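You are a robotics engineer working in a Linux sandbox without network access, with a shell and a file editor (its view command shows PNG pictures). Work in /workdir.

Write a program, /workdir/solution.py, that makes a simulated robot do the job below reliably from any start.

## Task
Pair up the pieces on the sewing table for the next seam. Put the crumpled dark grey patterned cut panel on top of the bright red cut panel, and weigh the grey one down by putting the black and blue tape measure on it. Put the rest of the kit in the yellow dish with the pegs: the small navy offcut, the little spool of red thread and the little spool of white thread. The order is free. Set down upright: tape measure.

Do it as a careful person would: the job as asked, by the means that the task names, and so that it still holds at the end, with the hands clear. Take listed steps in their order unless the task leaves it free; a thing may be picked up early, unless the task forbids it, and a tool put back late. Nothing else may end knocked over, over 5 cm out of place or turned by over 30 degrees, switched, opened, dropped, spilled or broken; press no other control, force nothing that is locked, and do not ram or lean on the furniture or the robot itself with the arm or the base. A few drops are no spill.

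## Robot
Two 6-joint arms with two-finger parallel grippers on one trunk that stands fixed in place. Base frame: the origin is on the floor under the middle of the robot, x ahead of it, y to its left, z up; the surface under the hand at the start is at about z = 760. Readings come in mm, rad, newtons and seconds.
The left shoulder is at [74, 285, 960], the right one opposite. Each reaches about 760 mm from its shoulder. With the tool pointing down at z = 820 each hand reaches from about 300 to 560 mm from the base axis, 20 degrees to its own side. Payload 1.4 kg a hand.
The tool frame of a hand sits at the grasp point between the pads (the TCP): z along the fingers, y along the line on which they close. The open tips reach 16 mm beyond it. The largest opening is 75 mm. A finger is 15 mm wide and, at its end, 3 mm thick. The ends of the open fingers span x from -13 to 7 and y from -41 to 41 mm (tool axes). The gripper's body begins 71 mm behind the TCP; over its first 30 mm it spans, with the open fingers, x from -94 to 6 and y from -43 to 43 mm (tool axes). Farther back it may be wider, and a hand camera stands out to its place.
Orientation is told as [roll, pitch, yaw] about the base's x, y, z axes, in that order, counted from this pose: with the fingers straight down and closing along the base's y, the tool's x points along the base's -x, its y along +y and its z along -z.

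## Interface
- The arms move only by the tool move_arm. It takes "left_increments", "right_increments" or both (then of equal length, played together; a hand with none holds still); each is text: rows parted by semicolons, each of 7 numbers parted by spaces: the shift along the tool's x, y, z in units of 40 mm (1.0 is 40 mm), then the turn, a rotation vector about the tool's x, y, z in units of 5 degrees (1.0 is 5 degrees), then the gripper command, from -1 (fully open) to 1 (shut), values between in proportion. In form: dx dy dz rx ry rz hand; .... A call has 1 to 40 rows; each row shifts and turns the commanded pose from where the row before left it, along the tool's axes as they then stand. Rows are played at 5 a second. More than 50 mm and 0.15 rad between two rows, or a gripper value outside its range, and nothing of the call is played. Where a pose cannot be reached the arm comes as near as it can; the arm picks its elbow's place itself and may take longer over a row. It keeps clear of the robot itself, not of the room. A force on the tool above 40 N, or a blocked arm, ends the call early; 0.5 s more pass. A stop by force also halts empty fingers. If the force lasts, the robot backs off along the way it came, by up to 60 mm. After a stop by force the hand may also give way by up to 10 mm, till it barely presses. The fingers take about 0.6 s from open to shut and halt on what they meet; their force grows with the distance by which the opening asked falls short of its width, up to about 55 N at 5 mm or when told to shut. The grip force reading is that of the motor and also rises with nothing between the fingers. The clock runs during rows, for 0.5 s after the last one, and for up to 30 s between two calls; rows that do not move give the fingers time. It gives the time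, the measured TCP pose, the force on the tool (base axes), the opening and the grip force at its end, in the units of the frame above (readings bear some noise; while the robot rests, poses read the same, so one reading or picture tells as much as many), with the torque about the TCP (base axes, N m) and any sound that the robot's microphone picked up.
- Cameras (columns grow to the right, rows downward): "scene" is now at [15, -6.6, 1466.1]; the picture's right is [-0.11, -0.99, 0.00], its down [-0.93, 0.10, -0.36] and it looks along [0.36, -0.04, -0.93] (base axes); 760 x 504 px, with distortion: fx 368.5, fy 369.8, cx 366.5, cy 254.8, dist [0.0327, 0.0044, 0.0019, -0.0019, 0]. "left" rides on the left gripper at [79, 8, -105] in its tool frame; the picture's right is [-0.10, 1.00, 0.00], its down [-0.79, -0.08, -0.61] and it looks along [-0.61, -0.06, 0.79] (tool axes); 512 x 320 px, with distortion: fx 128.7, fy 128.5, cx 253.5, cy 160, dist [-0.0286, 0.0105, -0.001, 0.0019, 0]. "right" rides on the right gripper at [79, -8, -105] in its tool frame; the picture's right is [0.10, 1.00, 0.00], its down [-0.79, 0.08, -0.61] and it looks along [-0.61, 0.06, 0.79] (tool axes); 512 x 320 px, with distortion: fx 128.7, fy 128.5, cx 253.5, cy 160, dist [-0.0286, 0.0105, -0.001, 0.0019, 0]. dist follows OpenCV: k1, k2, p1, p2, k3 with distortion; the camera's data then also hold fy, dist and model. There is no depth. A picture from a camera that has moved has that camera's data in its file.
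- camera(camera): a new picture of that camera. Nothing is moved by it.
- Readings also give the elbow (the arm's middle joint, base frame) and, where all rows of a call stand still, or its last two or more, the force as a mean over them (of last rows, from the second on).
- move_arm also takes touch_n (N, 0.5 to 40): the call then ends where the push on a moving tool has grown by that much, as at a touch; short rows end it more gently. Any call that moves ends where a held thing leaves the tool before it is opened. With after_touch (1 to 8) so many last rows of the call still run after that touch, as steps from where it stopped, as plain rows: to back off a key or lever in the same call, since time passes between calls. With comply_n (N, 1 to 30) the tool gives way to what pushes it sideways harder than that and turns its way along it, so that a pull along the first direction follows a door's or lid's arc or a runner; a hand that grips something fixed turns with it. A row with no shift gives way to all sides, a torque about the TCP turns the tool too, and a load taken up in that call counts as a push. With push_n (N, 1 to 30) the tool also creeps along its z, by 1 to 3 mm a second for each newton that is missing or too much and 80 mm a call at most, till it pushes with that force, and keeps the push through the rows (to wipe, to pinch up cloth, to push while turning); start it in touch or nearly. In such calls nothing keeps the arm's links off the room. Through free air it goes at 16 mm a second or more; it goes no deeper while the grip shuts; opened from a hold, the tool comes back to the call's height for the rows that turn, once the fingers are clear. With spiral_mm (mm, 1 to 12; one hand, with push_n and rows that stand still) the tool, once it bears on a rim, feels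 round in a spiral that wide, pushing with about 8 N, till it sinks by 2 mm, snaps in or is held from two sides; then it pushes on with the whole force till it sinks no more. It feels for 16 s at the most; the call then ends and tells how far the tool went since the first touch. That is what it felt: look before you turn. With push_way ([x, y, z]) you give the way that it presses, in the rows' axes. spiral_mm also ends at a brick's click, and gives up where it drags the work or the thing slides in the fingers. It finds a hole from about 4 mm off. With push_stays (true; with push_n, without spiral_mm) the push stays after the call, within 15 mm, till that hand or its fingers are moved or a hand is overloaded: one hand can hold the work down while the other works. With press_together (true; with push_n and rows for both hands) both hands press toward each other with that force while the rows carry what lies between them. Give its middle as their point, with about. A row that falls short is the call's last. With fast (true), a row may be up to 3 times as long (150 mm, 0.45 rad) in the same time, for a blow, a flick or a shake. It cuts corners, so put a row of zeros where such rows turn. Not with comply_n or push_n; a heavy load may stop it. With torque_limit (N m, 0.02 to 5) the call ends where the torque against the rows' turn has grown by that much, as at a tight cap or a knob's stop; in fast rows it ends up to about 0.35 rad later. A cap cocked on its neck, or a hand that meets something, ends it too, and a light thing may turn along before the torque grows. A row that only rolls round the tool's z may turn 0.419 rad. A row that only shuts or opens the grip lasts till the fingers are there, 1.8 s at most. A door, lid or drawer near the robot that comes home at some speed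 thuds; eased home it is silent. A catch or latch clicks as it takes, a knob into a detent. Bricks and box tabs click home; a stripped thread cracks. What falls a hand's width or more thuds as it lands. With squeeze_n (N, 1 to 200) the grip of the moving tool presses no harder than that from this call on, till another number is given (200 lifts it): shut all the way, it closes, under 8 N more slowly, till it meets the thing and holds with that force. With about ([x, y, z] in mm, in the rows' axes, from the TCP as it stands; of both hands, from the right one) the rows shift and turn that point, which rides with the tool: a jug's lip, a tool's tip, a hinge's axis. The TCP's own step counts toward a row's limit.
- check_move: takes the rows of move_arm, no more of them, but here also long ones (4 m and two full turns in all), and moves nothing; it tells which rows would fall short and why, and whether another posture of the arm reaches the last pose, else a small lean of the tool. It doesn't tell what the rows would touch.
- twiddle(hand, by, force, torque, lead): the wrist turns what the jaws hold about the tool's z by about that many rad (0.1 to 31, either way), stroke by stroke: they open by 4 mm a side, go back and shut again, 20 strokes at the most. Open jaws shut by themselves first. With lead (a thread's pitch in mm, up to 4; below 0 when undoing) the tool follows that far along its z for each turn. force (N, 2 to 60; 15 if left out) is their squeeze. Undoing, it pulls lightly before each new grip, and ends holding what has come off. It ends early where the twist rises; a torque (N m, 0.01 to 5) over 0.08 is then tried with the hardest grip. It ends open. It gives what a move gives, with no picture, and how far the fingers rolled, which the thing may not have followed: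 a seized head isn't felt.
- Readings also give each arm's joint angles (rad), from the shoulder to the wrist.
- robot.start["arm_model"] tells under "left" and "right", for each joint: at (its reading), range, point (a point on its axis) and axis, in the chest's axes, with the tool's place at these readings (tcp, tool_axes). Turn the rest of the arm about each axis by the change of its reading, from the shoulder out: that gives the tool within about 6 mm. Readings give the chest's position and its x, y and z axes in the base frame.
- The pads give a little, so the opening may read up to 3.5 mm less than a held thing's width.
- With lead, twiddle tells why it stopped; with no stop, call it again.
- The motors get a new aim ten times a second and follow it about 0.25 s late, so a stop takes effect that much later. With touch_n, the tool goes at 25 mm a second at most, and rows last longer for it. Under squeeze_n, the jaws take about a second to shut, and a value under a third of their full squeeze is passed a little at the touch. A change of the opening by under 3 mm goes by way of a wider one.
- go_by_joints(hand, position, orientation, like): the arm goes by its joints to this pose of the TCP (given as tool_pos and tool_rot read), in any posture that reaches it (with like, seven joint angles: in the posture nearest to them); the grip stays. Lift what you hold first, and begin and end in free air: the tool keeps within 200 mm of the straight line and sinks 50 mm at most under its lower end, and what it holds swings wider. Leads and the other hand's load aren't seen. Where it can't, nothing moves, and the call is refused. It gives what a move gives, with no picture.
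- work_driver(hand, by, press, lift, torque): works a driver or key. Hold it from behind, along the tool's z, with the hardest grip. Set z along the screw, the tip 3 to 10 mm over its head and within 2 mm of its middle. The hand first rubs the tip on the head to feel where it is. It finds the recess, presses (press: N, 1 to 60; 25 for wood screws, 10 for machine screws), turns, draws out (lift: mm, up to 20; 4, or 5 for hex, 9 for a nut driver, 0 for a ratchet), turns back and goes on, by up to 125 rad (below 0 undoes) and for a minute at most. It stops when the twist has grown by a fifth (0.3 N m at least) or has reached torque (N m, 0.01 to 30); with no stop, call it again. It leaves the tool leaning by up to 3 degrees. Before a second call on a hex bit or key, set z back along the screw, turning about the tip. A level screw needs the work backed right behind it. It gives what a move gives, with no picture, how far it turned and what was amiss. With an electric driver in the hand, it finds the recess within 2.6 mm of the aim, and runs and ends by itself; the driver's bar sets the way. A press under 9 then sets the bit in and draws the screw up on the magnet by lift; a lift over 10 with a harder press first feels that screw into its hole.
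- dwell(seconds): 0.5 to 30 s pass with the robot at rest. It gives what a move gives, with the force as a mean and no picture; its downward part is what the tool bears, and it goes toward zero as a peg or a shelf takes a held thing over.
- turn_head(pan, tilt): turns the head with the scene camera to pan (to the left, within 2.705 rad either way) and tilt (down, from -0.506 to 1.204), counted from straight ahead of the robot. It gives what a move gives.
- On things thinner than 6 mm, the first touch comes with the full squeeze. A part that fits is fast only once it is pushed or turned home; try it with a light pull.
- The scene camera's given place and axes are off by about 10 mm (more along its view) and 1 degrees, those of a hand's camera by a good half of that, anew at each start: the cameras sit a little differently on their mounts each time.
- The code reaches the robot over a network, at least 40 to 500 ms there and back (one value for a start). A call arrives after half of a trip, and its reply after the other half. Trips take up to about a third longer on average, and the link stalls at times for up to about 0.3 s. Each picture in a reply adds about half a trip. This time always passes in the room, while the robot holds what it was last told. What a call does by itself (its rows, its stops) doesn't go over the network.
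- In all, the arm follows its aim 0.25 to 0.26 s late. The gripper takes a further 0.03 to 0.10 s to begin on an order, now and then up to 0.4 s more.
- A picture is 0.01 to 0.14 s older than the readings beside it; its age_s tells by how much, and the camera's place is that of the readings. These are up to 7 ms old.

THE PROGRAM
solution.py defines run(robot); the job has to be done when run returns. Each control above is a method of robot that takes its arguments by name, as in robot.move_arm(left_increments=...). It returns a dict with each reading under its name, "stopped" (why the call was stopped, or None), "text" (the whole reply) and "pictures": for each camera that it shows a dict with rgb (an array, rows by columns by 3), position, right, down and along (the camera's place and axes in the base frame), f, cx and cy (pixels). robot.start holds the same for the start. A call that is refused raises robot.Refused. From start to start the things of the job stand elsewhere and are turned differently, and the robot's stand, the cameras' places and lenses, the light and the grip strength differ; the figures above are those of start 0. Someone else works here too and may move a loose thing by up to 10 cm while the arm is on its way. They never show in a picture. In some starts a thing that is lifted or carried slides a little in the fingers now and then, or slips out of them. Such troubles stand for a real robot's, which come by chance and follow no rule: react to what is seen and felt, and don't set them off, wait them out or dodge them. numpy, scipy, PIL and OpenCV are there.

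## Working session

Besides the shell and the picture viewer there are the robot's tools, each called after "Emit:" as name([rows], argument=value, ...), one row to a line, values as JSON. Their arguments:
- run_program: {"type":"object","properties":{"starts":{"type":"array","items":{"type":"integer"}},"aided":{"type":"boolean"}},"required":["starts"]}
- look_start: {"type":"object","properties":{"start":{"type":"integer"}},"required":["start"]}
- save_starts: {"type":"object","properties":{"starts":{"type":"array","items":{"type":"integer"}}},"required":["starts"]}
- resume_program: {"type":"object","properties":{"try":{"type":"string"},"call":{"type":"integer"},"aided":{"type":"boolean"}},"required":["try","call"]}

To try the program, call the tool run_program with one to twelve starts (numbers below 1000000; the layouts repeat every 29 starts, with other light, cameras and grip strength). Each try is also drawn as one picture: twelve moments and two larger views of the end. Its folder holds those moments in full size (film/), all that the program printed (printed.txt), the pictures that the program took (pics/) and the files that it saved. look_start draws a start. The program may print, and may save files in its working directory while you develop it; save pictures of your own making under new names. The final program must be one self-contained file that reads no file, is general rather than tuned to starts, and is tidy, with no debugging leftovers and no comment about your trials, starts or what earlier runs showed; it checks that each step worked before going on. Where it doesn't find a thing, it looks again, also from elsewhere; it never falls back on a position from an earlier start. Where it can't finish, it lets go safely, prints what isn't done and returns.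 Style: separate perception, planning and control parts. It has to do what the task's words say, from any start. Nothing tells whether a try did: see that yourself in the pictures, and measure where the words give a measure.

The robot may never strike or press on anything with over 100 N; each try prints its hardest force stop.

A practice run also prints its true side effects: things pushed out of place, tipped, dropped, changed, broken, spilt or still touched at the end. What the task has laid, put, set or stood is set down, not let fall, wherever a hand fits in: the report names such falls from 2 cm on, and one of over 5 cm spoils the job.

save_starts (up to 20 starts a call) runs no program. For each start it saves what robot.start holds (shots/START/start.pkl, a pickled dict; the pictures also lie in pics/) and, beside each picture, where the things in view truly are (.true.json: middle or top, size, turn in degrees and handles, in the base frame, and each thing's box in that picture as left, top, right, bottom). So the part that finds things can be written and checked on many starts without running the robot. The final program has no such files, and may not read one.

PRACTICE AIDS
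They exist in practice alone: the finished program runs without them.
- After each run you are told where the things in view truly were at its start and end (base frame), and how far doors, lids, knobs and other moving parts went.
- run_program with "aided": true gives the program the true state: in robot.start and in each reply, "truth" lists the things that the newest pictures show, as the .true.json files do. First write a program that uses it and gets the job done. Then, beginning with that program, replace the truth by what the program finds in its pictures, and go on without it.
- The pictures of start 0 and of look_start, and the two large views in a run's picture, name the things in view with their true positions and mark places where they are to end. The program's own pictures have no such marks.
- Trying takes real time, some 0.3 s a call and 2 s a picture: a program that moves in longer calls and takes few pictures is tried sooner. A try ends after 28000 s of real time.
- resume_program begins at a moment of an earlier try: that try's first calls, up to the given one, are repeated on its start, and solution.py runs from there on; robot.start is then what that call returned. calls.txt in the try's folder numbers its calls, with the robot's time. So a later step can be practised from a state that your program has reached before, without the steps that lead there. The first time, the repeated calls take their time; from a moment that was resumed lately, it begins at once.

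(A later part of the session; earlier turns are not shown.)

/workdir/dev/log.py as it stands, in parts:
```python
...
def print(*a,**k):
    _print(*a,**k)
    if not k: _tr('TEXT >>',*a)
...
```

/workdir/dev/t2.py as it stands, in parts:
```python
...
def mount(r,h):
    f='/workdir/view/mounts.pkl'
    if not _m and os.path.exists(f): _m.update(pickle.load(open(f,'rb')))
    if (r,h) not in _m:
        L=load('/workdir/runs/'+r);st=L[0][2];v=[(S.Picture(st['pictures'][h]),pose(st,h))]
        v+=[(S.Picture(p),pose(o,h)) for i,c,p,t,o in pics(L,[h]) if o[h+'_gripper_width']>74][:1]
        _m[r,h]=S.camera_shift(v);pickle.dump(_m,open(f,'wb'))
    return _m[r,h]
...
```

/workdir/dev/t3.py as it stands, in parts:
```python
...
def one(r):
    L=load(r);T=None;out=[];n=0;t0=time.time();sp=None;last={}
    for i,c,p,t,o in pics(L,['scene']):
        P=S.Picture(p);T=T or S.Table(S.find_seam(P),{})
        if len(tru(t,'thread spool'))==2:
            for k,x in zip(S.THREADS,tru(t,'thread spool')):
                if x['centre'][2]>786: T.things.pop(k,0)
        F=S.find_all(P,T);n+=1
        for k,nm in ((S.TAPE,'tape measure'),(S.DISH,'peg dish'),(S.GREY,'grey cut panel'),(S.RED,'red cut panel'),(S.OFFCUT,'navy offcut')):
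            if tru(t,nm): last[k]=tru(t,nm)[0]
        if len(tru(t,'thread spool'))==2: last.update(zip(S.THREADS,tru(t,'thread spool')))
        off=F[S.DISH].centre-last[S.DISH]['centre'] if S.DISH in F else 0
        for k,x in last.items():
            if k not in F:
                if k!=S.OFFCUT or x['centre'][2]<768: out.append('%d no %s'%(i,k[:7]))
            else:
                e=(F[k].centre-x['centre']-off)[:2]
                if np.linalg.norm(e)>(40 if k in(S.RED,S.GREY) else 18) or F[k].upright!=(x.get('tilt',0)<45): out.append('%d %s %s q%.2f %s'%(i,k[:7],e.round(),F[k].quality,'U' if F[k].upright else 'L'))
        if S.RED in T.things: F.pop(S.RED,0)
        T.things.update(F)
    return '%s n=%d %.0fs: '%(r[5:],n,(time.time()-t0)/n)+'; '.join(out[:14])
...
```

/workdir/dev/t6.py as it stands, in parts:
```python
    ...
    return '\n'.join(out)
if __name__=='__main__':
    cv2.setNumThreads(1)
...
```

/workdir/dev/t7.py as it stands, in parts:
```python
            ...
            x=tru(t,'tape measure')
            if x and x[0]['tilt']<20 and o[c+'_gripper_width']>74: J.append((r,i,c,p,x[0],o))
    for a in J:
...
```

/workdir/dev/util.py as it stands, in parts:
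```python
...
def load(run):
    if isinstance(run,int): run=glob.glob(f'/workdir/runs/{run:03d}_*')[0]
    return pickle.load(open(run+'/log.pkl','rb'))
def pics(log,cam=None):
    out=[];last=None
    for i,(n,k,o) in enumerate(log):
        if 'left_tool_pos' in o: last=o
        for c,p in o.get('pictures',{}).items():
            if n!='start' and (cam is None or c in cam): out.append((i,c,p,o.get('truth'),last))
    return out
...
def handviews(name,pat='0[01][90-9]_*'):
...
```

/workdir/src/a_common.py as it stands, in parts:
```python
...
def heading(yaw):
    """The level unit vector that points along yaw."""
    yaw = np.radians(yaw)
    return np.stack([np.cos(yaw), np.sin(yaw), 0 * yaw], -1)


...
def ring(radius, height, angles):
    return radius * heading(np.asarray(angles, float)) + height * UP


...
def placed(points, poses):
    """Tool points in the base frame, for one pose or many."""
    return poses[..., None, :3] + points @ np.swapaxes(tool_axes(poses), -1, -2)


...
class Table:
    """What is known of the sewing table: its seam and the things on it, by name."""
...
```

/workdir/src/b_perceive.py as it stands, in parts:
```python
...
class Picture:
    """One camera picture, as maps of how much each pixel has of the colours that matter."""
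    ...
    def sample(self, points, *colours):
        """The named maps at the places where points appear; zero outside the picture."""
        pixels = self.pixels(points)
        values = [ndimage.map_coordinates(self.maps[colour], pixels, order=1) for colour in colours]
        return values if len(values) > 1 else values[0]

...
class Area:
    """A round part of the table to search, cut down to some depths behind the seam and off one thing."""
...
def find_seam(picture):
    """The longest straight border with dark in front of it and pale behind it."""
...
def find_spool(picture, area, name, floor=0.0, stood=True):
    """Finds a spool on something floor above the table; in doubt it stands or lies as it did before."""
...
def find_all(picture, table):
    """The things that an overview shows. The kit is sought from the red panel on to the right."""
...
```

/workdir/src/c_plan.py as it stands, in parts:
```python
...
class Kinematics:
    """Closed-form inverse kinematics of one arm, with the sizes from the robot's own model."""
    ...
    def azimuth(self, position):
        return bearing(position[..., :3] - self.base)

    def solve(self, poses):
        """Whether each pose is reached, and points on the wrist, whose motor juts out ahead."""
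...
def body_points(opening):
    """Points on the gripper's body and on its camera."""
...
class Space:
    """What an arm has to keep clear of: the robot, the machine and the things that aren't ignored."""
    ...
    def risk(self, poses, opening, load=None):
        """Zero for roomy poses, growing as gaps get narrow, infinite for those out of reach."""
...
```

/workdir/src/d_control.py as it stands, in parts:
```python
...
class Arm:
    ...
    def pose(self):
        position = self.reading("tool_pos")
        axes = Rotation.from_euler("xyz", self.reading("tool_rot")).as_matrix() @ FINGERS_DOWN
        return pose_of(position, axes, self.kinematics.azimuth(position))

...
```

View /workdir/view/a.png

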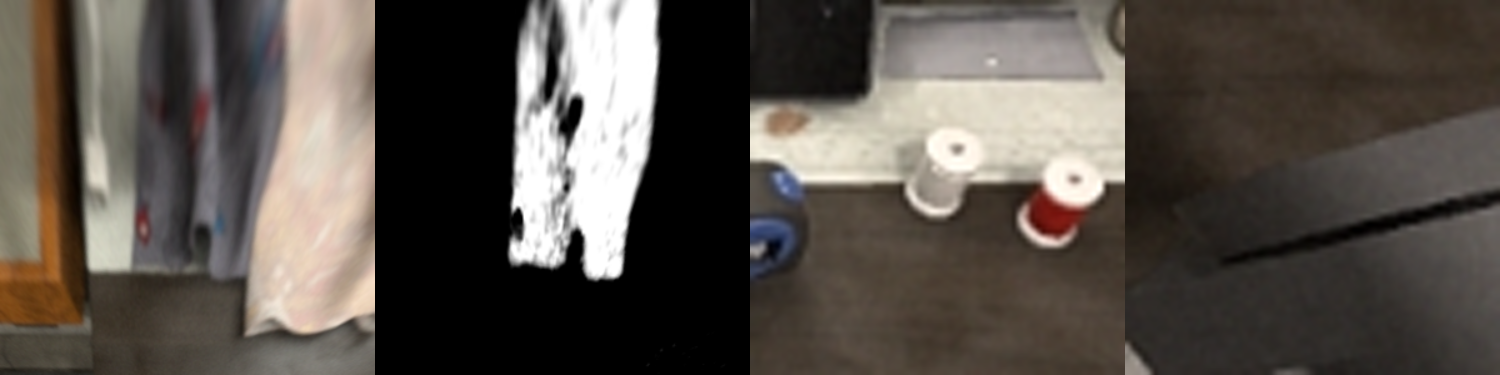

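```bash
cd /workdir && export OMP_NUM_THREADS=1; cat > dev/t9.py <<'E'
# spool cap brightness and qualities, true places
from dev.t2 import *
from multiprocessing import Pool
def one(r):
    L=load('runs/'+r);out=[];V=pics(L,['scene'])
    views=[(n,V[0]) for n in S.THREADS]+[(n,V[-1]) for n in S.THREADS]+[(n,v[1:]) for n in S.THREADS for v in handviews(n,r) if v[5][v[2]+'_gripper_width']>50]
    for n,(i,c,p,t,o) in views:
        sp=tru(t,'thread spool')
        if c=='scene':
            if len(sp)<2: continue
            x=sp[n[0]=='w']
        else:
            if not sp: continue
            x=min(sp,key=lambda x:np.linalg.norm(x['centre']-pose(o,c)[:3]))
            if np.linalg.norm((x['centre']-pose(o,c)[:3])[:2])>70: continue
        P=S.Picture(p) if c=='scene' else pic(r,c,p,o);fl=14*(x['centre'][2]>785)
        f=S.find_spool(P,S.Area(np.array(x['centre']),36),n,fl)
        k=c[0].replace('l','r')+n[0]+'bd'[fl>0]
        if x['tilt']>30: continue
        if not f or not f.upright: out.append((k,r,i,0,0));continue
        out.append((k,r,i,f.quality,P.sample(f.centre+S.ring(9,21.5,range(0,360,45)),'light').mean()))
    return out
if __name__=='__main__':
    cv2.setNumThreads(1);R=[r[5:] for r in sorted(glob.glob('runs/01[127]*')+glob.glob('runs/02[1-9]*'))]
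    for r in R: mount(r,'right');mount(r,'left')
    A=sum(Pool(2).map(one,R),[])
    for k in sorted({a[0] for a in A}):
        B=[a for a in A if a[0]==k];print(k,len(B),'miss',[a[1][-3:]+':%d'%a[2] for a in B if not a[3]],'q',sorted(int(100*a[3]) for a in B if a[3])[:7],'cap',sorted(int(100*a[4]) for a in B if a[3])[:7])
E
python -m dev.t9; cat > dev/t8.py <<'E'
from dev.t2 import *
L=load('runs/021_start311');V=pics(L,['scene']);P=S.Picture(V[-1][2]);T=S.Table(S.find_seam(S.Picture(V[0][2])),{});T.things=S.find_all(P,T)
print([l for l in open('runs/021_start311/trace.txt') if 'SURVEY' in l][-1].split('white spool')[1][:40])
K=S.Kinematics(L[0][2],'right');print(K.base,K.shoulder,K.upper,K.fore,K.neck,K.wrist,K.straight_elbow)
c=np.array([707,-30,781.5]);az=K.azimuth(c);print(np.linalg.norm((c-K.base)[:2]));sp=S.Space(K,T,['white spool'])
for lean in(45,50,55,60,65):
    ps=np.array([[*(K.base+d*S.heading(az))[:2],788,az,lean,0] for d in range(650,780)]);ok=K.solve(ps)[0];print(lean,650+ok.sum(),S.placed(S.body_points(60),ps[0])[:,2].min()-760,sp.risk(ps[ok][-1],60))
E
python -m dev.t8
```

```text
rrb 69 miss [] q [51, 62, 84, 86, 86, 88, 89] cap [464, 495, 498, 504, 504, 504, 505]
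rwb 62 miss [] q [75, 77, 79, 80, 81, 82, 82] cap [469, 476, 484, 490, 491, 494, 495]
srb 32 miss [] q [44, 49, 56, 60, 63, 71, 72] cap [530, 532, 534, 534, 536, 536, 538]
srd 29 miss [] q [67, 84, 96, 96, 99, 100, 103] cap [489, 499, 502, 516, 527, 527, 530]
swb 34 miss ['t10:4'] q [61, 61, 63, 63, 83, 86, 98] cap [471, 526, 527, 527, 533, 534, 535]
swd 28 miss [] q [104, 104, 105, 105, 106, 106, 107] cap [486, 494, 502, 504, 510, 523, 527]
 [707.3 -28.4 781.5] y0 q0.88; navy offc
[  60.2 -299.9  959.8] 20.01724256734678 264.0037499733668 252.19474617842457 73.95868488035688 [ -41.9    0.  -166.9] 0.2403188971000747
700.8539434147459
45 668 26.585786437626894 121.45043007858223
50 686 14.142227770518161 185.09989585480167
55 702 1.8041351176274247 288.8970211724117
60 716 -10.334591186012744 342.9368074252411
65 728 -22.181568103668383 415.0596693120656
```

```bash
cd /workdir; wc src/*.py; cat src/a_common.py src/b_perceive.py
```

```text
  170   753  5760 src/a_common.py
  529  3347 25692 src/b_perceive.py
  502  3256 24959 src/c_plan.py
  146   609  6183 src/d_control.py
  359  1523 15140 src/e_job.py
 1706  9488 77734 total
"""Pair up two cut panels under a tape measure and tidy the rest of the kit into the peg dish.

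Parts: shared geometry, perception, planning, control and the job itself.
Lengths are in mm and angles in degrees, in the robot's base frame, unless said otherwise.
A pose of a hand is an array [x, y, z, yaw, lean, roll]: yaw is the way the hand faces (from its
camera to its fingers), lean tips the fingers that way and roll tips them to the side.
"""
import itertools
from dataclasses import dataclass, replace

import cv2
import numpy as np
from scipy import ndimage
from scipy.spatial import ConvexHull
from scipy.spatial.transform import Rotation

# ======================================================================================
# Shared geometry
# ======================================================================================

TABLE_Z = 760.0
FULL_OPENING = 75.0
TIP_REACH = 16.0
UP = np.array([0.0, 0.0, 1.0])
FINGERS_DOWN = np.diag([-1.0, 1.0, -1.0])
SIDE = {"left": 1, "right": -1}

GREY, RED, OFFCUT, TAPE, DISH = "grey panel", "red panel", "navy offcut", "tape measure", "dish"
THREADS = {"red spool": "red", "white spool": "white"}
GOALS = {OFFCUT: DISH, GREY: RED, TAPE: GREY, **dict.fromkeys(THREADS, DISH)}
CLOTHS = (GREY, RED, OFFCUT)

BOARD_DEPTH = 320.0
OVERHANG = 40.0    # how far the other work on the table reaches over the seam onto the board
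PEG_TOPS = 14.0
TAPE_SIZE = (76.0, 35.0, 65.0)
SPOOL_SIZE = (28.0, 28.0, 43.0)
DISH_SIZE = (130.0, 100.0, 25.0)


def wrap(angle, period=360.0):
    return (angle + period / 2) % period - period / 2


def heading(yaw):
    """The level unit vector that points along yaw."""
    yaw = np.radians(yaw)
    return np.stack([np.cos(yaw), np.sin(yaw), 0 * yaw], -1)


def level_axes(yaw):
    """The ways ahead, to the left and up, as rows."""
    ahead = heading(yaw)
    return np.stack([ahead, np.cross(UP, ahead), 0 * ahead + UP], -2)


def lattice(*counts):
    """All whole-numbered points up to so many steps from zero along each axis."""
    return np.array(list(itertools.product(*(range(-count, count + 1) for count in counts))), float)


def ring(radius, height, angles):
    return radius * heading(np.asarray(angles, float)) + height * UP


def bearing(vector):
    return np.degrees(np.arctan2(vector[..., 1], vector[..., 0]))


def unit(vector):
    return vector / np.maximum(np.linalg.norm(vector, axis=-1, keepdims=True), 1e-9)


def tool_axes(pose):
    """The tool's axes, as columns, at one pose or many."""
    angles = np.asarray(pose)[..., [3, 5, 4]] * [1, 1, -1]
    turn = Rotation.from_euler("ZXY", angles.reshape(-1, 3), degrees=True).as_matrix()
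    return (turn @ FINGERS_DOWN).reshape(angles.shape + (3,))


def pose_of(position, axes, near_yaw):
    yaw, roll, pitch = Rotation.from_matrix(axes @ FINGERS_DOWN).as_euler("ZXY", degrees=True)
    return np.array([*position, near_yaw + wrap(yaw - near_yaw), -pitch, roll])


def shifted(pose, offset):
    moved = np.array(pose, float)
    moved[..., :3] += offset
    return moved


def placed(points, poses):
    """Tool points in the base frame, for one pose or many."""
    return poses[..., None, :3] + points @ np.swapaxes(tool_axes(poses), -1, -2)


@dataclass
class Thing:
    """A thing on the table, as the upright box around it; yaw is the way of its first size.

    It rests on something floor above the table. A cloth also has cover: the points of the table on
    which it was seen. A tape measure that lies on its side has its foot to the left of yaw.
    """
    name: str
    centre: np.ndarray
    size: tuple
    yaw: float = 0.0
    upright: bool = True
    floor: float = 0.0
    quality: float = 1.0
    cover: np.ndarray = None
    seen_close: bool = False

    @property
    def top(self):
        return self.centre[2] + self.size[2] / 2

    @property
    def toppled(self):
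        """Whether it lies on its side though it has to stand."""
        return self.name == TAPE and not self.upright

    @property
    def corners(self):
        return self.centre + lattice(1, 1, 1) * self.size / 2 @ level_axes(self.yaw)

    def local(self, points):
        return (points - self.centre) @ level_axes(self.yaw).T

    def distance(self, points):
        """The distance of points from the box, below zero inside it."""
        excess = np.abs(self.local(points)) - np.array(self.size) / 2
        return np.linalg.norm(np.maximum(excess, 0), axis=-1) + np.minimum(excess.max(-1), 0)

    def margin(self, points):
        """How far points lie inside the thing's outline, seen from above."""
        if self.cover is None:
            return (np.array(self.size[:2]) / 2 - np.abs(self.local(points)[..., :2])).min(-1)
        sides = ConvexHull(self.cover[:, :2]).equations
        return -(points[..., :2] @ sides[:, :2].T + sides[:, 2]).max(-1)

    def moved(self, offset):
        return replace(self, centre=self.centre + offset,
                       cover=None if self.cover is None else self.cover + offset)


@dataclass
class Seam:
    """The line on which the dark front board meets the pale top that bears the machine."""
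    normal: np.ndarray
    offset: float

    def depth(self, points):
        return points @ self.normal - self.offset


@dataclass
class Table:
    """What is known of the sewing table: its seam and the things on it, by name."""
    seam: Seam
    things: dict

    def correct(self, offset):
        """Shifts all that only the head camera has seen."""
        self.seam.offset += self.seam.normal @ offset
        self.things = {name: thing if thing.seen_close else thing.moved(offset)
                       for name, thing in self.things.items()}


MOUNT = Thing("robot's mounting plate", np.array([0.0, 0.0, 840.0]), (336.0, 800.0, 80.0))


# ======================================================================================
# Perception
# ======================================================================================

CELL = 2.0    # the spacing of the points at which the table is searched


def ramp(value, low, high):
    return np.clip((value - low) / (high - low), 0, 1)


def blur(image, sigma):
    return cv2.GaussianBlur(image.astype(np.float32), (0, 0), sigma)


class Picture:
    """One camera picture, as maps of how much each pixel has of the colours that matter."""

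    def __init__(self, data, correction=0.0):
        self.data = data
        self.position = np.array(data["position"]) + correction
        self.close = bool(self.position[2] < TABLE_Z + 450)
        self.axes = np.array([data["right"], data["down"], data["along"]])
        self.channels = blur(data["rgb"], 0.6).transpose(2, 0, 1)
        red, green, blue = np.log(self.channels + 8)
        light, warm, cool = (red + green + blue) / 3, red - green, blue - green
        plain = (np.abs(warm) < 0.25) & (np.abs(cool) < 0.25)
        pale = plain & (light >= np.percentile(light[plain], 80))
        cool = cool - np.clip(np.median(cool[pale]) + 0.07, -0.04, 0.04)
        self.maps = {
            "light": light,
            "hidden": np.zeros(light.shape, np.float32),
            "red": ramp(warm + 0.7 * np.minimum(cool, 0), 0.35, 0.7),
            "yellow": ramp(cool, -0.3, -0.6) * ramp(warm, 0.42, 0.3),
            "blue": ramp(cool - warm, -0.05, 0.55) * ramp(cool, -0.05, 0.1),
            "navy": ramp(cool, 0.08, 0.24) * ramp(warm, 0.2, 0.08) * ramp(light, 4.7, 4.4),
            "grey": ramp(cool, -0.03, 0.05) * ramp(warm, 0.45, 0.25) * ramp(light, 5.3, 5.1),
            "white": ramp(np.hypot(warm - 0.02, cool + 0.04), 0.22, 0.11) * ramp(light, 3.6, 4.1),
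        }
        thin_lines = cv2.morphologyEx(self.maps["blue"], cv2.MORPH_TOPHAT, np.ones((7, 7)))
        self.maps["near blue"] = cv2.dilate(np.minimum(self.maps["blue"] + self.close * thin_lines, 1), None)

    def pixels(self, points):
        data = self.data
        x, y, z = np.moveaxis((points - self.position) @ self.axes.T, -1, 0)
        x, y = x / np.maximum(z, 1), y / np.maximum(z, 1)
        k1, k2, p1, p2, k3 = data["dist"]
        r2 = np.minimum(x * x + y * y, 9)
        radial = 1 + r2 * (k1 + r2 * (k2 + r2 * k3))
        column = data["f"] * (x * radial + 2 * p1 * x * y + p2 * (r2 + 2 * x * x)) + data["cx"]
        row = data["fy"] * (y * radial + p1 * (r2 + 2 * y * y) + 2 * p2 * x * y) + data["cy"]
        return np.stack([np.where(z > 1, row, -1), column])

    def sample(self, points, *colours):
        """The named maps at the places where points appear; zero outside the picture."""
        pixels = self.pixels(points)
        values = [ndimage.map_coordinates(self.maps[colour], pixels, order=1) for colour in colours]
        return values if len(values) > 1 else values[0]

    def contrast(self, points, across):
        """How plainly edges run through the points."""
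        sides = self.pixels(np.array([points + across, points - across]))
        steps = [np.subtract(*ndimage.map_coordinates(channel, sides, order=1)) for channel in self.channels]
        return np.sqrt(np.linalg.norm(steps, axis=0)).mean(-1)

    def paint(self, colour, points, value):
        """Sets a map in and around the outline of the points, if they are well before the camera."""
        if (unit(points - self.position) @ self.axes[2]).min() > 0.25:
            outline = cv2.convexHull(self.pixels(points)[::-1].T.round().astype(np.int32))
            self.maps[colour] = np.ascontiguousarray(self.maps[colour])
            cv2.fillConvexPoly(self.maps[colour], outline, value)
            cv2.polylines(self.maps[colour], [outline], True, value, 5)


@dataclass
class Area:
    """A round part of the table to search, cut down to some depths behind the seam and off one thing."""
    centre: np.ndarray
    radius: float
    seam: Seam = None
    depths: tuple = (-BOARD_DEPTH, 50.0)
    off: Thing = None

    def grid(self, height):
        """A square of points at a height over the table, and which of them belong to the area."""
        steps = np.arange(-self.radius, self.radius + CELL, CELL)
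        x, y = np.meshgrid(steps, steps, indexing="ij")
        points = np.stack([x + self.centre[0], y + self.centre[1], 0 * x + TABLE_Z + height], -1)
        inside = np.hypot(x, y) <= self.radius
        if self.seam:
            depth = self.seam.depth(points)
            inside &= (depth > self.depths[0]) & (depth < self.depths[1])
        if self.off:
            inside[inside] = self.off.margin(points[inside]) < -8
        return points, inside


def best_shift(score, steps, counts):
    """The shift with the best score: on a grid of so many steps each way, then on ever finer ones."""
    best, moves = np.zeros(len(counts)), lattice(*counts)
    for scale in (1, 0.6, 0.6, 0.3, 0.3, 0.15):
        shifts = best + scale * moves @ steps
        best, moves = shifts[score(shifts).argmax()], lattice(*np.minimum(counts, 1))
    return best


# The ends of the straight edges of an open finger that its hand's camera sees, in tool axes.
FINGER_EDGES = np.array([[(11.3, 38.1, 3.9), (11.3, 46.8, -28.1)],
                         [(11.3, 46.8, -28.1), (11.3, 57.7, -53.1)],
                         [(11.3, 36.3, -8.1), (11.3, 38.8, -53.1)],
                         [(-15.4, 37.5, -3.1), (-32.5, 37.5, -30.1)]])


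def camera_shift(views):
    """How far a hand's camera sits from its given place, in tool axes.

    views are pictures of the fully open fingers, each with the hand's pose.
    """
    edges = np.concatenate([FINGER_EDGES, FINGER_EDGES * [1, -1, 1]])
    points = np.linspace(edges[:, 0], edges[:, 1], 10).reshape(-1, 3)

    def score(shifts):
        return sum(picture.contrast(placed(points - shifts[:, None], pose), 1.4 * tool_axes(pose)[:, 1])
                   for picture, pose in views)

    picture, pose = views[0]
    return best_shift(score, np.diag([1.4, 1.4, 2.6]) @ picture.axes @ tool_axes(pose), (9, 9, 9))


def behind_mount(picture, points):
    """Whether the robot's mounting plate hides the points from the camera."""
    if picture.position[2] < MOUNT.top:
        return np.zeros(points.shape[:-1], bool)
    share = (MOUNT.top - points[..., 2:]) / (picture.position[2] - points[..., 2:])
    return MOUNT.distance(points + share * (picture.position - points)) < 12


def find_seam(picture):
    """The longest straight border with dark in front of it and pale behind it."""
    def contrast(yaw, offsets):
        along = np.arange(-800, 800, 8)[:, None] * heading(yaw + 90)
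        points = offsets[:, None, None] * heading(yaw) + along + TABLE_Z * UP
        score = 1.0
        for gap in (5, 14):
            front = picture.sample(points - gap * heading(yaw), "light")
            back, white = picture.sample(points + gap * heading(yaw), "light", "white")
            score = score * ramp(back - front, 0.1, 0.9) * white * (front > 0)
        return 8 * score.sum(-1)

    yaw, offset = 0.0, 550.0
    for yaws, offsets in ((np.arange(-70, 70, 1.0), np.arange(-300, 300, 4.0)),
                          (np.arange(-1, 1, 0.1), np.arange(-10, 10, 0.5))):
        scores = np.array([contrast(yaw + change, offset + offsets) for change in yaws])
        i, j = np.unravel_index(scores.argmax(), scores.shape)
        yaw, offset = yaw + yaws[i], offset + offsets[j]
    return Seam(heading(yaw), offset) if scores.max() > 200 else None


# ---- Cloth: patches of one colour, seen from straight above ----


def disc(diameter):
    cells = 2 * int(diameter / CELL / 2) + 1
    return cv2.getStructuringElement(cv2.MORPH_ELLIPSE, (cells, cells))


def patches(picture, area, colour, height, narrowest):
    """The points of each patch of a colour, with its print filled in; the largest comes first.

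    A patch may go on behind what is marked as hidden.
    """
    points, inside = area.grid(height)
    inside &= ~behind_mount(picture, points)

    def filled(values):
        mask = ((blur(values, 1.2) > 0.5) & inside).astype(np.uint8)
        holes, _ = ndimage.label(cv2.morphologyEx(mask, cv2.MORPH_CLOSE, disc(10)) == 0)
        return ((holes == 0) | (np.bincount(holes.ravel())[holes] * CELL**2 < 800)).astype(np.uint8)

    seen, hidden = picture.sample(points, colour, "hidden")
    whole = cv2.morphologyEx(filled(np.maximum(seen, hidden)), cv2.MORPH_OPEN, disc(narrowest))
    labels, count = ndimage.label(whole)
    labels *= filled(seen * (1 - hidden))
    return sorted((points[labels == label + 1] for label in range(count)), key=len, reverse=True)


def cloth(name, points, height):
    _, sides, yaw = cv2.minAreaRect(points[:, :2].astype(np.float32))
    centre = np.array([*points.mean(0)[:2], TABLE_Z + height / 2])
    return Thing(name, centre, (max(sides), min(sides), height), yaw + 90 * (sides[1] > sides[0]),
                 cover=points)


def sized(found, least, most=np.inf):
< truncated lines 374-413 >
...):
        return None, None, -np.inf

    def shifted_place(place, shifts):
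        centres = place[:3] + shifts[:, :3] * [1, 1, 0]
        return centres + shifts[:, 2:3] * unit(picture.position - centres), place[3] + shifts[:, 3]

    def refined(place):
        def score(shifts):
            return likeness(*shifted_place(place, shifts)) - (shifts[:, 2] / 90)**2

        steps = np.diag([0.6 * step, 0.6 * step, 8.0, 0.6 * turn])
        shift = best_shift(score, steps, (1, 1, int(picture.close), int(turn > 0)))[None]
        return tuple(value[0] for value in (*shifted_place(place, shift), score(shift)))

    scores = np.concatenate([likeness(part[:, :3], part[:, 3])
                             for part in np.array_split(places, len(places) // 2000 + 1)])
    fits = []
    for _ in range(6):
        place = places[scores.argmax()]
        close = np.linalg.norm((places - place)[:, :2], axis=1) < 3 * step
        scores[close & (np.abs(wrap((places - place)[:, 3])) <= 2 * turn)] = -np.inf
        fits.append(refined(place))
    return max(fits, key=lambda fit: fit[2])


def places_near(picture, area, colour, height, reach, step, yaws=(0,)):
    """Places [x, y, z, yaw] at a height over the area that have some of a colour within reach."""
    points, inside = area.grid(height)
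    near = ndimage.distance_transform_edt(picture.sample(points, colour) < 0.65) * CELL <= reach
    every = np.s_[::int(step / CELL), ::int(step / CELL)]
    spots = points[every][(near & inside)[every]]
    spots = spots[~behind_mount(picture, spots)]
    return np.column_stack([np.repeat(spots, len(yaws), 0), np.tile(yaws, len(spots))])


DISH_TAPER = 3.0     # how far the foot of the dish's wall stands inside its rim


def find_dish(picture, area):
    """Fits the dish's outline, which has yellow inside it and none outside."""
    length, width, height = DISH_SIZE
    steps = np.linspace(-0.36, 0.36, 8)
    half = np.array([(length * s, width / 2, 0, 0, 1, 0) for s in steps]
                    + [(length / 2, width * s, 0, 1, 0, 0) for s in steps])
    sides, outward = np.split(np.concatenate([half, -half]), 2, axis=1)

    def likeness(centres, yaws):
        normals = outward @ level_axes(yaws)
        rim = centres[:, None] + sides @ level_axes(yaws) + height / 2 * UP
        wall_shows = ((height * normals - DISH_TAPER * UP) * (picture.position - rim)).sum(-1) > 0
        outline = rim - wall_shows[..., None] * 0.9 * (DISH_TAPER * normals + height * UP)
        return sum(-np.sign(gap) * picture.sample(outline + gap * normals, "yellow").mean(-1)
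                   for gap in (-6, -1.5, 2.5, 8)) / 2

    heights = height / 2 + np.array([-8, 0, 8] if picture.close else [0])
    places = np.vstack([places_near(picture, area, "yellow", z, 40, 10, range(0, 180, 15)) for z in heights])
    centre, yaw, quality = best_fit(picture, likeness, places, 10, 15)
    return Thing(DISH, centre, DISH_SIZE, yaw, quality=quality) if quality > 0.35 else None


def spool_sides(picture, centres, axes):
    """Axes for each spool, as rows: toward the camera, sideways, and toward its end that shows."""
    view = unit(picture.position - centres)
    facing = (axes * view).sum(-1, keepdims=True)
    axes = np.where(facing < 0, -axes, axes)
    side = unit(np.cross(axes, view))
    return np.stack([np.cross(side, axes), side, axes], -2), np.abs(facing[..., 0])


def spool_outline(margin, count=6):
    """Points round the two ends and along the two flanks of a spool, as it is seen."""
    radius, arc = SPOOL_SIZE[0] / 2 + margin, np.linspace(-80, 80, count)
    ends = ring(radius, -SPOOL_SIZE[2] / 2 - margin * heading(arc)[:, :1], arc)
    flanks = ring(radius - 1.3, np.linspace(-14, 14, count)[:, None], [90])
    return np.concatenate([ends, -ends, flanks, -flanks])


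def spool_likeness(picture, thread, centres, axes, crowded):
    """How much it looks as if a spool of that thread lay along each axis through each centre.

    Where it is crowded, a part of the spool may be hidden.
    """
    end = SPOOL_SIZE[2] / 2
    turned, facing = spool_sides(picture, centres, axes)

    def seen(points, *colours):
        return picture.sample(centres[:, None] + points @ turned, *colours)

    inner, outer = (seen(spool_outline(margin), "light", "red", "yellow") for margin in (-2.5, 3))
    step, red, yellow = np.subtract(inner, outer)
    edges = np.tanh(np.maximum(step, -0.6 * step) / 0.4 + 2 * np.maximum(red - yellow, 0))
    edges = edges.reshape(-1, 4, 6).mean(-1)
    cap_light, cap = seen(ring(9, end, range(0, 360, 45)), "light", "white")
    hole = np.tanh((cap_light.min(-1) - seen(ring(0, end, [0]), "light")[:, 0]) / 0.15)
    cap_shows = ramp(facing, 0.15, 0.4)
    red, white = seen(np.concatenate([ring(12.7, z, (-40, 0, 40)) for z in (-13, -4, 6)]), "red", "white")
    wound = np.sort(red if thread == "red" else white * (1 - red))[:, 4 * crowded:].mean(-1)
    if thread == "red":
        wound = np.minimum(wound * (1.2 + 3 * ramp(facing, 0.9, 0.97)), 1)
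    else:
        wound = wound * ramp(red[:, 6:].mean(-1), 0.7, 0.2)
    weakest = edges[:, 1] if crowded else edges[:, [0, 2, 3]].min(-1)
    shape = 0.6 * edges.mean(-1) + 0.4 * weakest + 0.15 * hole * cap_shows
    apart = 1 - seen(spool_outline(7), "red").mean(-1)
    return shape * wound * apart * (1 - cap_shows * (1 - cap.mean(-1)))


def find_spool(picture, area, name, floor=0.0, stood=True):
    """Finds a spool on something floor above the table; in doubt it stands or lies as it did before."""
    thread = THREADS[name]
    diameter, _, length = SPOOL_SIZE
    found = []
    for upright, size in ((True, SPOOL_SIZE), (False, (length, diameter, diameter))):
        def likeness(centres, yaws):
            axes = UP if upright else heading(yaws)
            return spool_likeness(picture, thread, centres, axes, crowded=upright and floor > 0)

        yaws, turn = ((0,), 0) if upright else (range(0, 180, 30), 30)
        places = places_near(picture, area, thread, floor + size[2] / 2, 16, 4, yaws)
        centre, yaw, quality = best_fit(picture, likeness, places, 4, turn)
        found.append(Thing(name, centre, size, yaw, upright, floor, quality - 0.1 * (upright != stood)))
    spool = max(found, key=lambda spool: spool.quality)
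    if spool.quality < 0.42:
        return None
    return snapped(picture, spool) if picture.close else spool


def snapped(picture, spool):
    """The spool, shifted till its outline lies right on the edges in the picture."""
    turned, _ = spool_sides(picture, spool.centre, UP if spool.upright else heading(spool.yaw))
    outline, outer = (spool.centre + spool_outline(margin, 12) @ turned for margin in (0, 1))
    view = unit(spool.centre - picture.position)

    def score(shifts):
        rise = spool.top + shifts[:, 2] - spool.size[2] - spool.floor - TABLE_Z
        return picture.contrast(outline + shifts[:, None], outer - outline) - (rise / 30)**2

    steps = np.array([turned[1], np.cross(turned[1], view), 4 * view])
    return spool.moved(best_shift(score, steps, (3, 3, 5)))


def tape_skin():
    """Points on the tape measure, from its hub; their normals, scaled by area; which are blue."""
    skin = []
    for side in (-1, 1):
        for x, z in itertools.product(np.arange(-20, 21, 5), repeat=2):
            covered = abs(x) < 11 if side > 0 else (abs(x) < 19 and abs(z) < 12)
            if np.hypot(x, z) < 23:
                skin.append([x, 17.3 * side, z, 0, 25 * side, 0, not covered])
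        for x, z, _ in heading(np.arange(0, 360, 15)):
            skin.append([25.5 * x, 16.5 * side, 25.5 * z, 18 * x, 16 * side, 18 * z, True])
            skin.append([30.5 * x, 15 * side, 30.5 * z, 0, 30 * side, 0, False])
    for angle, y in itertools.product(np.arange(-40, 221, 7.5), np.arange(-10, 11, 4)):
        x, z, _ = heading(angle)
        button = np.hypot((angle - 48) / 18, y / 8.5) < 1
        radius = 34.5 if button else 32.5
        skin.append([radius * x, y, radius * z, 17 * x, 0, 17 * z, button])
    skin = np.array(skin, float)
    return skin[:, :3], skin[:, 3:6], skin[:, 6] > 0


TAPE_SKIN = tape_skin()


def tape_likeness(picture, centres, axes):
    """How well the blue side plates and button on the black case fit at each centre, with these axes."""
    points, normals, is_blue = TAPE_SKIN
    centres = centres[:, None]
    view = unit(picture.position - centres)
    shown = np.maximum((view @ axes.transpose(0, 2, 1))[:, 0] @ normals.T, 0)
    met = np.mean(picture.sample(centres + points[is_blue] @ axes, "blue", "near blue", "near blue"), 0)
    blue, light = picture.sample(centres + points[~is_blue] @ axes, "blue", "light")
    wrong = (shown[:, ~is_blue] * np.maximum(blue, 0.5 * ramp(light, 4.6, 5.0))).sum(-1)
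    side = unit(np.cross(view, UP))
    around = centres + ring(44, 0, range(0, 360, 20)) @ np.concatenate([side, np.cross(side, view), view], 1)
    apart = ramp((picture.sample(around, "blue") > 0.6).mean(-1), 0.5, 0.1)
    return apart * (shown[:, is_blue] * met).sum(-1) / (shown[:, is_blue].sum(-1) + wrong + 30)


def lying_tape_likeness(picture, centres, yaws, label_up):
    """The printed label tells which side is up, and the button on the rim which way the top lies."""
    side = -1 if label_up else 1
    axes = np.array([[side, 0, 0], [0, 0, side], [0, -1, 0]]) @ level_axes(yaws)
    face = 2 * lattice(3, 3, 0) + TAPE_SIZE[1] / 2 * UP
    light = picture.sample(centres[:, None] + face, "light")
    sheen = light @ face @ np.linalg.pinv(face)
    printed = ramp((light - sheen).std(-1), 0.02, 0.08)
    outward = heading(np.array([42, 48, 54]))[:, [0, 2, 1]] @ axes
    shown = ramp((outward * unit(picture.position - centres[:, None])).sum(-1), -0.25, -0.1)
    button = (shown * picture.sample(centres[:, None] + 35 * outward, "near blue")).mean(-1)
    return tape_likeness(picture, centres, axes) * (0.85 + 0.15 * button - 0.4 * abs(printed - label_up))


def find_tape(picture, area, last=None):
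    """Finds the tape measure; in doubt it stands or lies as it did before."""
    offcut = find_offcut(picture, replace(area, radius=area.radius + 110), 1600)
    for colour in ("blue", "near blue") if offcut else ():
        picture.paint(colour, offcut.cover, 0)
    length, thickness, tall = TAPE_SIZE
    stood = last is None or last.upright
    found = []
    for upright, label_up in ((True, False), (False, False), (False, True)):
        def likeness(centres, yaws):
            if upright:
                return tape_likeness(picture, centres, level_axes(yaws))
            turned = 0 if stood else np.abs(wrap(yaws - last.yaw)) > 45
            return lying_tape_likeness(picture, centres, yaws, label_up) - 0.06 * turned

        size = TAPE_SIZE if upright else (length, tall, thickness)
        places = places_near(picture, area, "near blue", size[2] / 2 + 16, 22, 6, range(0, 360, 20))
        centre, yaw, quality = best_fit(picture, likeness, places - (0, 0, 16, 0), 6, 20)
        quality -= 0.06 * (upright != stood)
        if quality > 0.3:
            found.append(Thing(TAPE, centre, size, yaw, upright, quality=quality))
    return max(found, key=lambda tape: tape.quality, default=None)


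def find_held_tape(picture, pose):
    """Where the hub of an upright tape measure sits between the fingers: [ahead, 0, up], or None."""
    hand = tool_axes(pose * [1, 1, 1, 1, 0, 1]).T * [[-1], [1], [-1]]
    fits = []
    for yaw in (0, 180):
        def score(places):
            pitched = Rotation.from_euler("y", places[:, 3:], degrees=True).as_matrix()
            hubs = pose[:3] + (places[:, :3] - 18 * UP) @ hand
            likeness = tape_likeness(picture, hubs, pitched @ level_axes(yaw) @ hand)
            return likeness - (places[:, 3] / 100)**2 - (places[:, 0] / 100)**2

        place = best_shift(score, np.diag([4.0, 1.2, 3.0, 10.0]), (5, 2, 11, 1))[None]
        fits.append((score(place)[0], place[0, :3] * [1, 0, 1] - 18 * UP))
    quality, seat = max(fits, key=lambda fit: fit[0])
    return seat if quality > 0.2 else None


# ---- The whole table ----


def find(picture, area, name, last=None):
    """Looks for a thing in an area; last is how it was seen before."""
    if name in THREADS:
        floor, stood = (last.floor, last.upright) if last else (0.0, True)
        return find_spool(picture, area, name, floor, stood)
    area = replace(area, off=None)
    if name == TAPE:
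        return find_tape(picture, area, last)
    if name == GREY:
        return find_grey_panel(picture, replace(area, depths=(-BOARD_DEPTH, 200)))
    return {RED: find_red_panel, OFFCUT: find_offcut, DISH: find_dish}[name](picture, area)


def find_close(picture, table, name, point, radius, last):
    """Looks for a thing round a point, in a picture from a hand."""
    area = Area(point, radius, table.seam, off=table.things.get(RED))
    if name == GREY and TAPE in table.things:
        picture.paint("hidden", table.things[TAPE].corners, 1)
    thing = find(picture, area, name, last)
    return thing and replace(thing, seen_close=True)


def find_spool_anywhere(picture, board, name, dish, last):
    """A spool loose on the board, likeliest where it was; or in the dish, if it may have been put there."""
    was_loose = last is not None and not last.floor
    found = [find_spool(picture, board, name, 0.0, not last or last.upright)]
    if was_loose:
        found.append(find(picture, Area(last.centre, 30), name, last))
    if dish:
        found = [spool for spool in found if spool and dish.margin(spool.centre) < -2]
    if dish and not was_loose:
        kept = find_spool(picture, Area(dish.centre, 66), name, PEG_TOPS)
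        found.append(kept if kept and dish.margin(kept.centre) > 5 else None)

    def likelihood(spool):
        unmoved = last is not None and np.linalg.norm(spool.centre - last.centre) < 35
        return spool.quality + 0.15 * unmoved - 0.1 * (spool.floor > 0)

    return max(filter(None, found), key=likelihood, default=None)


def find_all(picture, table):
    """The things that an overview shows. The kit is sought from the red panel on to the right."""
    seam, known = table.seam, table.things
    red = find(picture, Area(seam.normal * seam.offset, 750, seam), RED)
    corner = red.centre if red else seam.normal * seam.offset
    board = Area(corner + 500 * np.cross(seam.normal, UP), 620, seam, off=known.get(RED, red))
    found = {RED: red} | {name: find(picture, board, name, known.get(name)) for name in (DISH, OFFCUT, TAPE)}
    if found[DISH] and not found[OFFCUT] and OFFCUT not in known:
        found[OFFCUT] = find_offcut(picture, Area(found[DISH].centre, 80), 400, 8, PEG_TOPS)
    for name in THREADS:
        found[name] = find_spool_anywhere(picture, board, name, found[DISH], known.get(name))
    if found[TAPE]:
        picture.paint("hidden", found[TAPE].corners, 1)
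    found[GREY] = find(picture, Area(corner + 110 * seam.normal, 290, seam), GREY)
    return {name: thing for name, thing in found.items() if thing}
```

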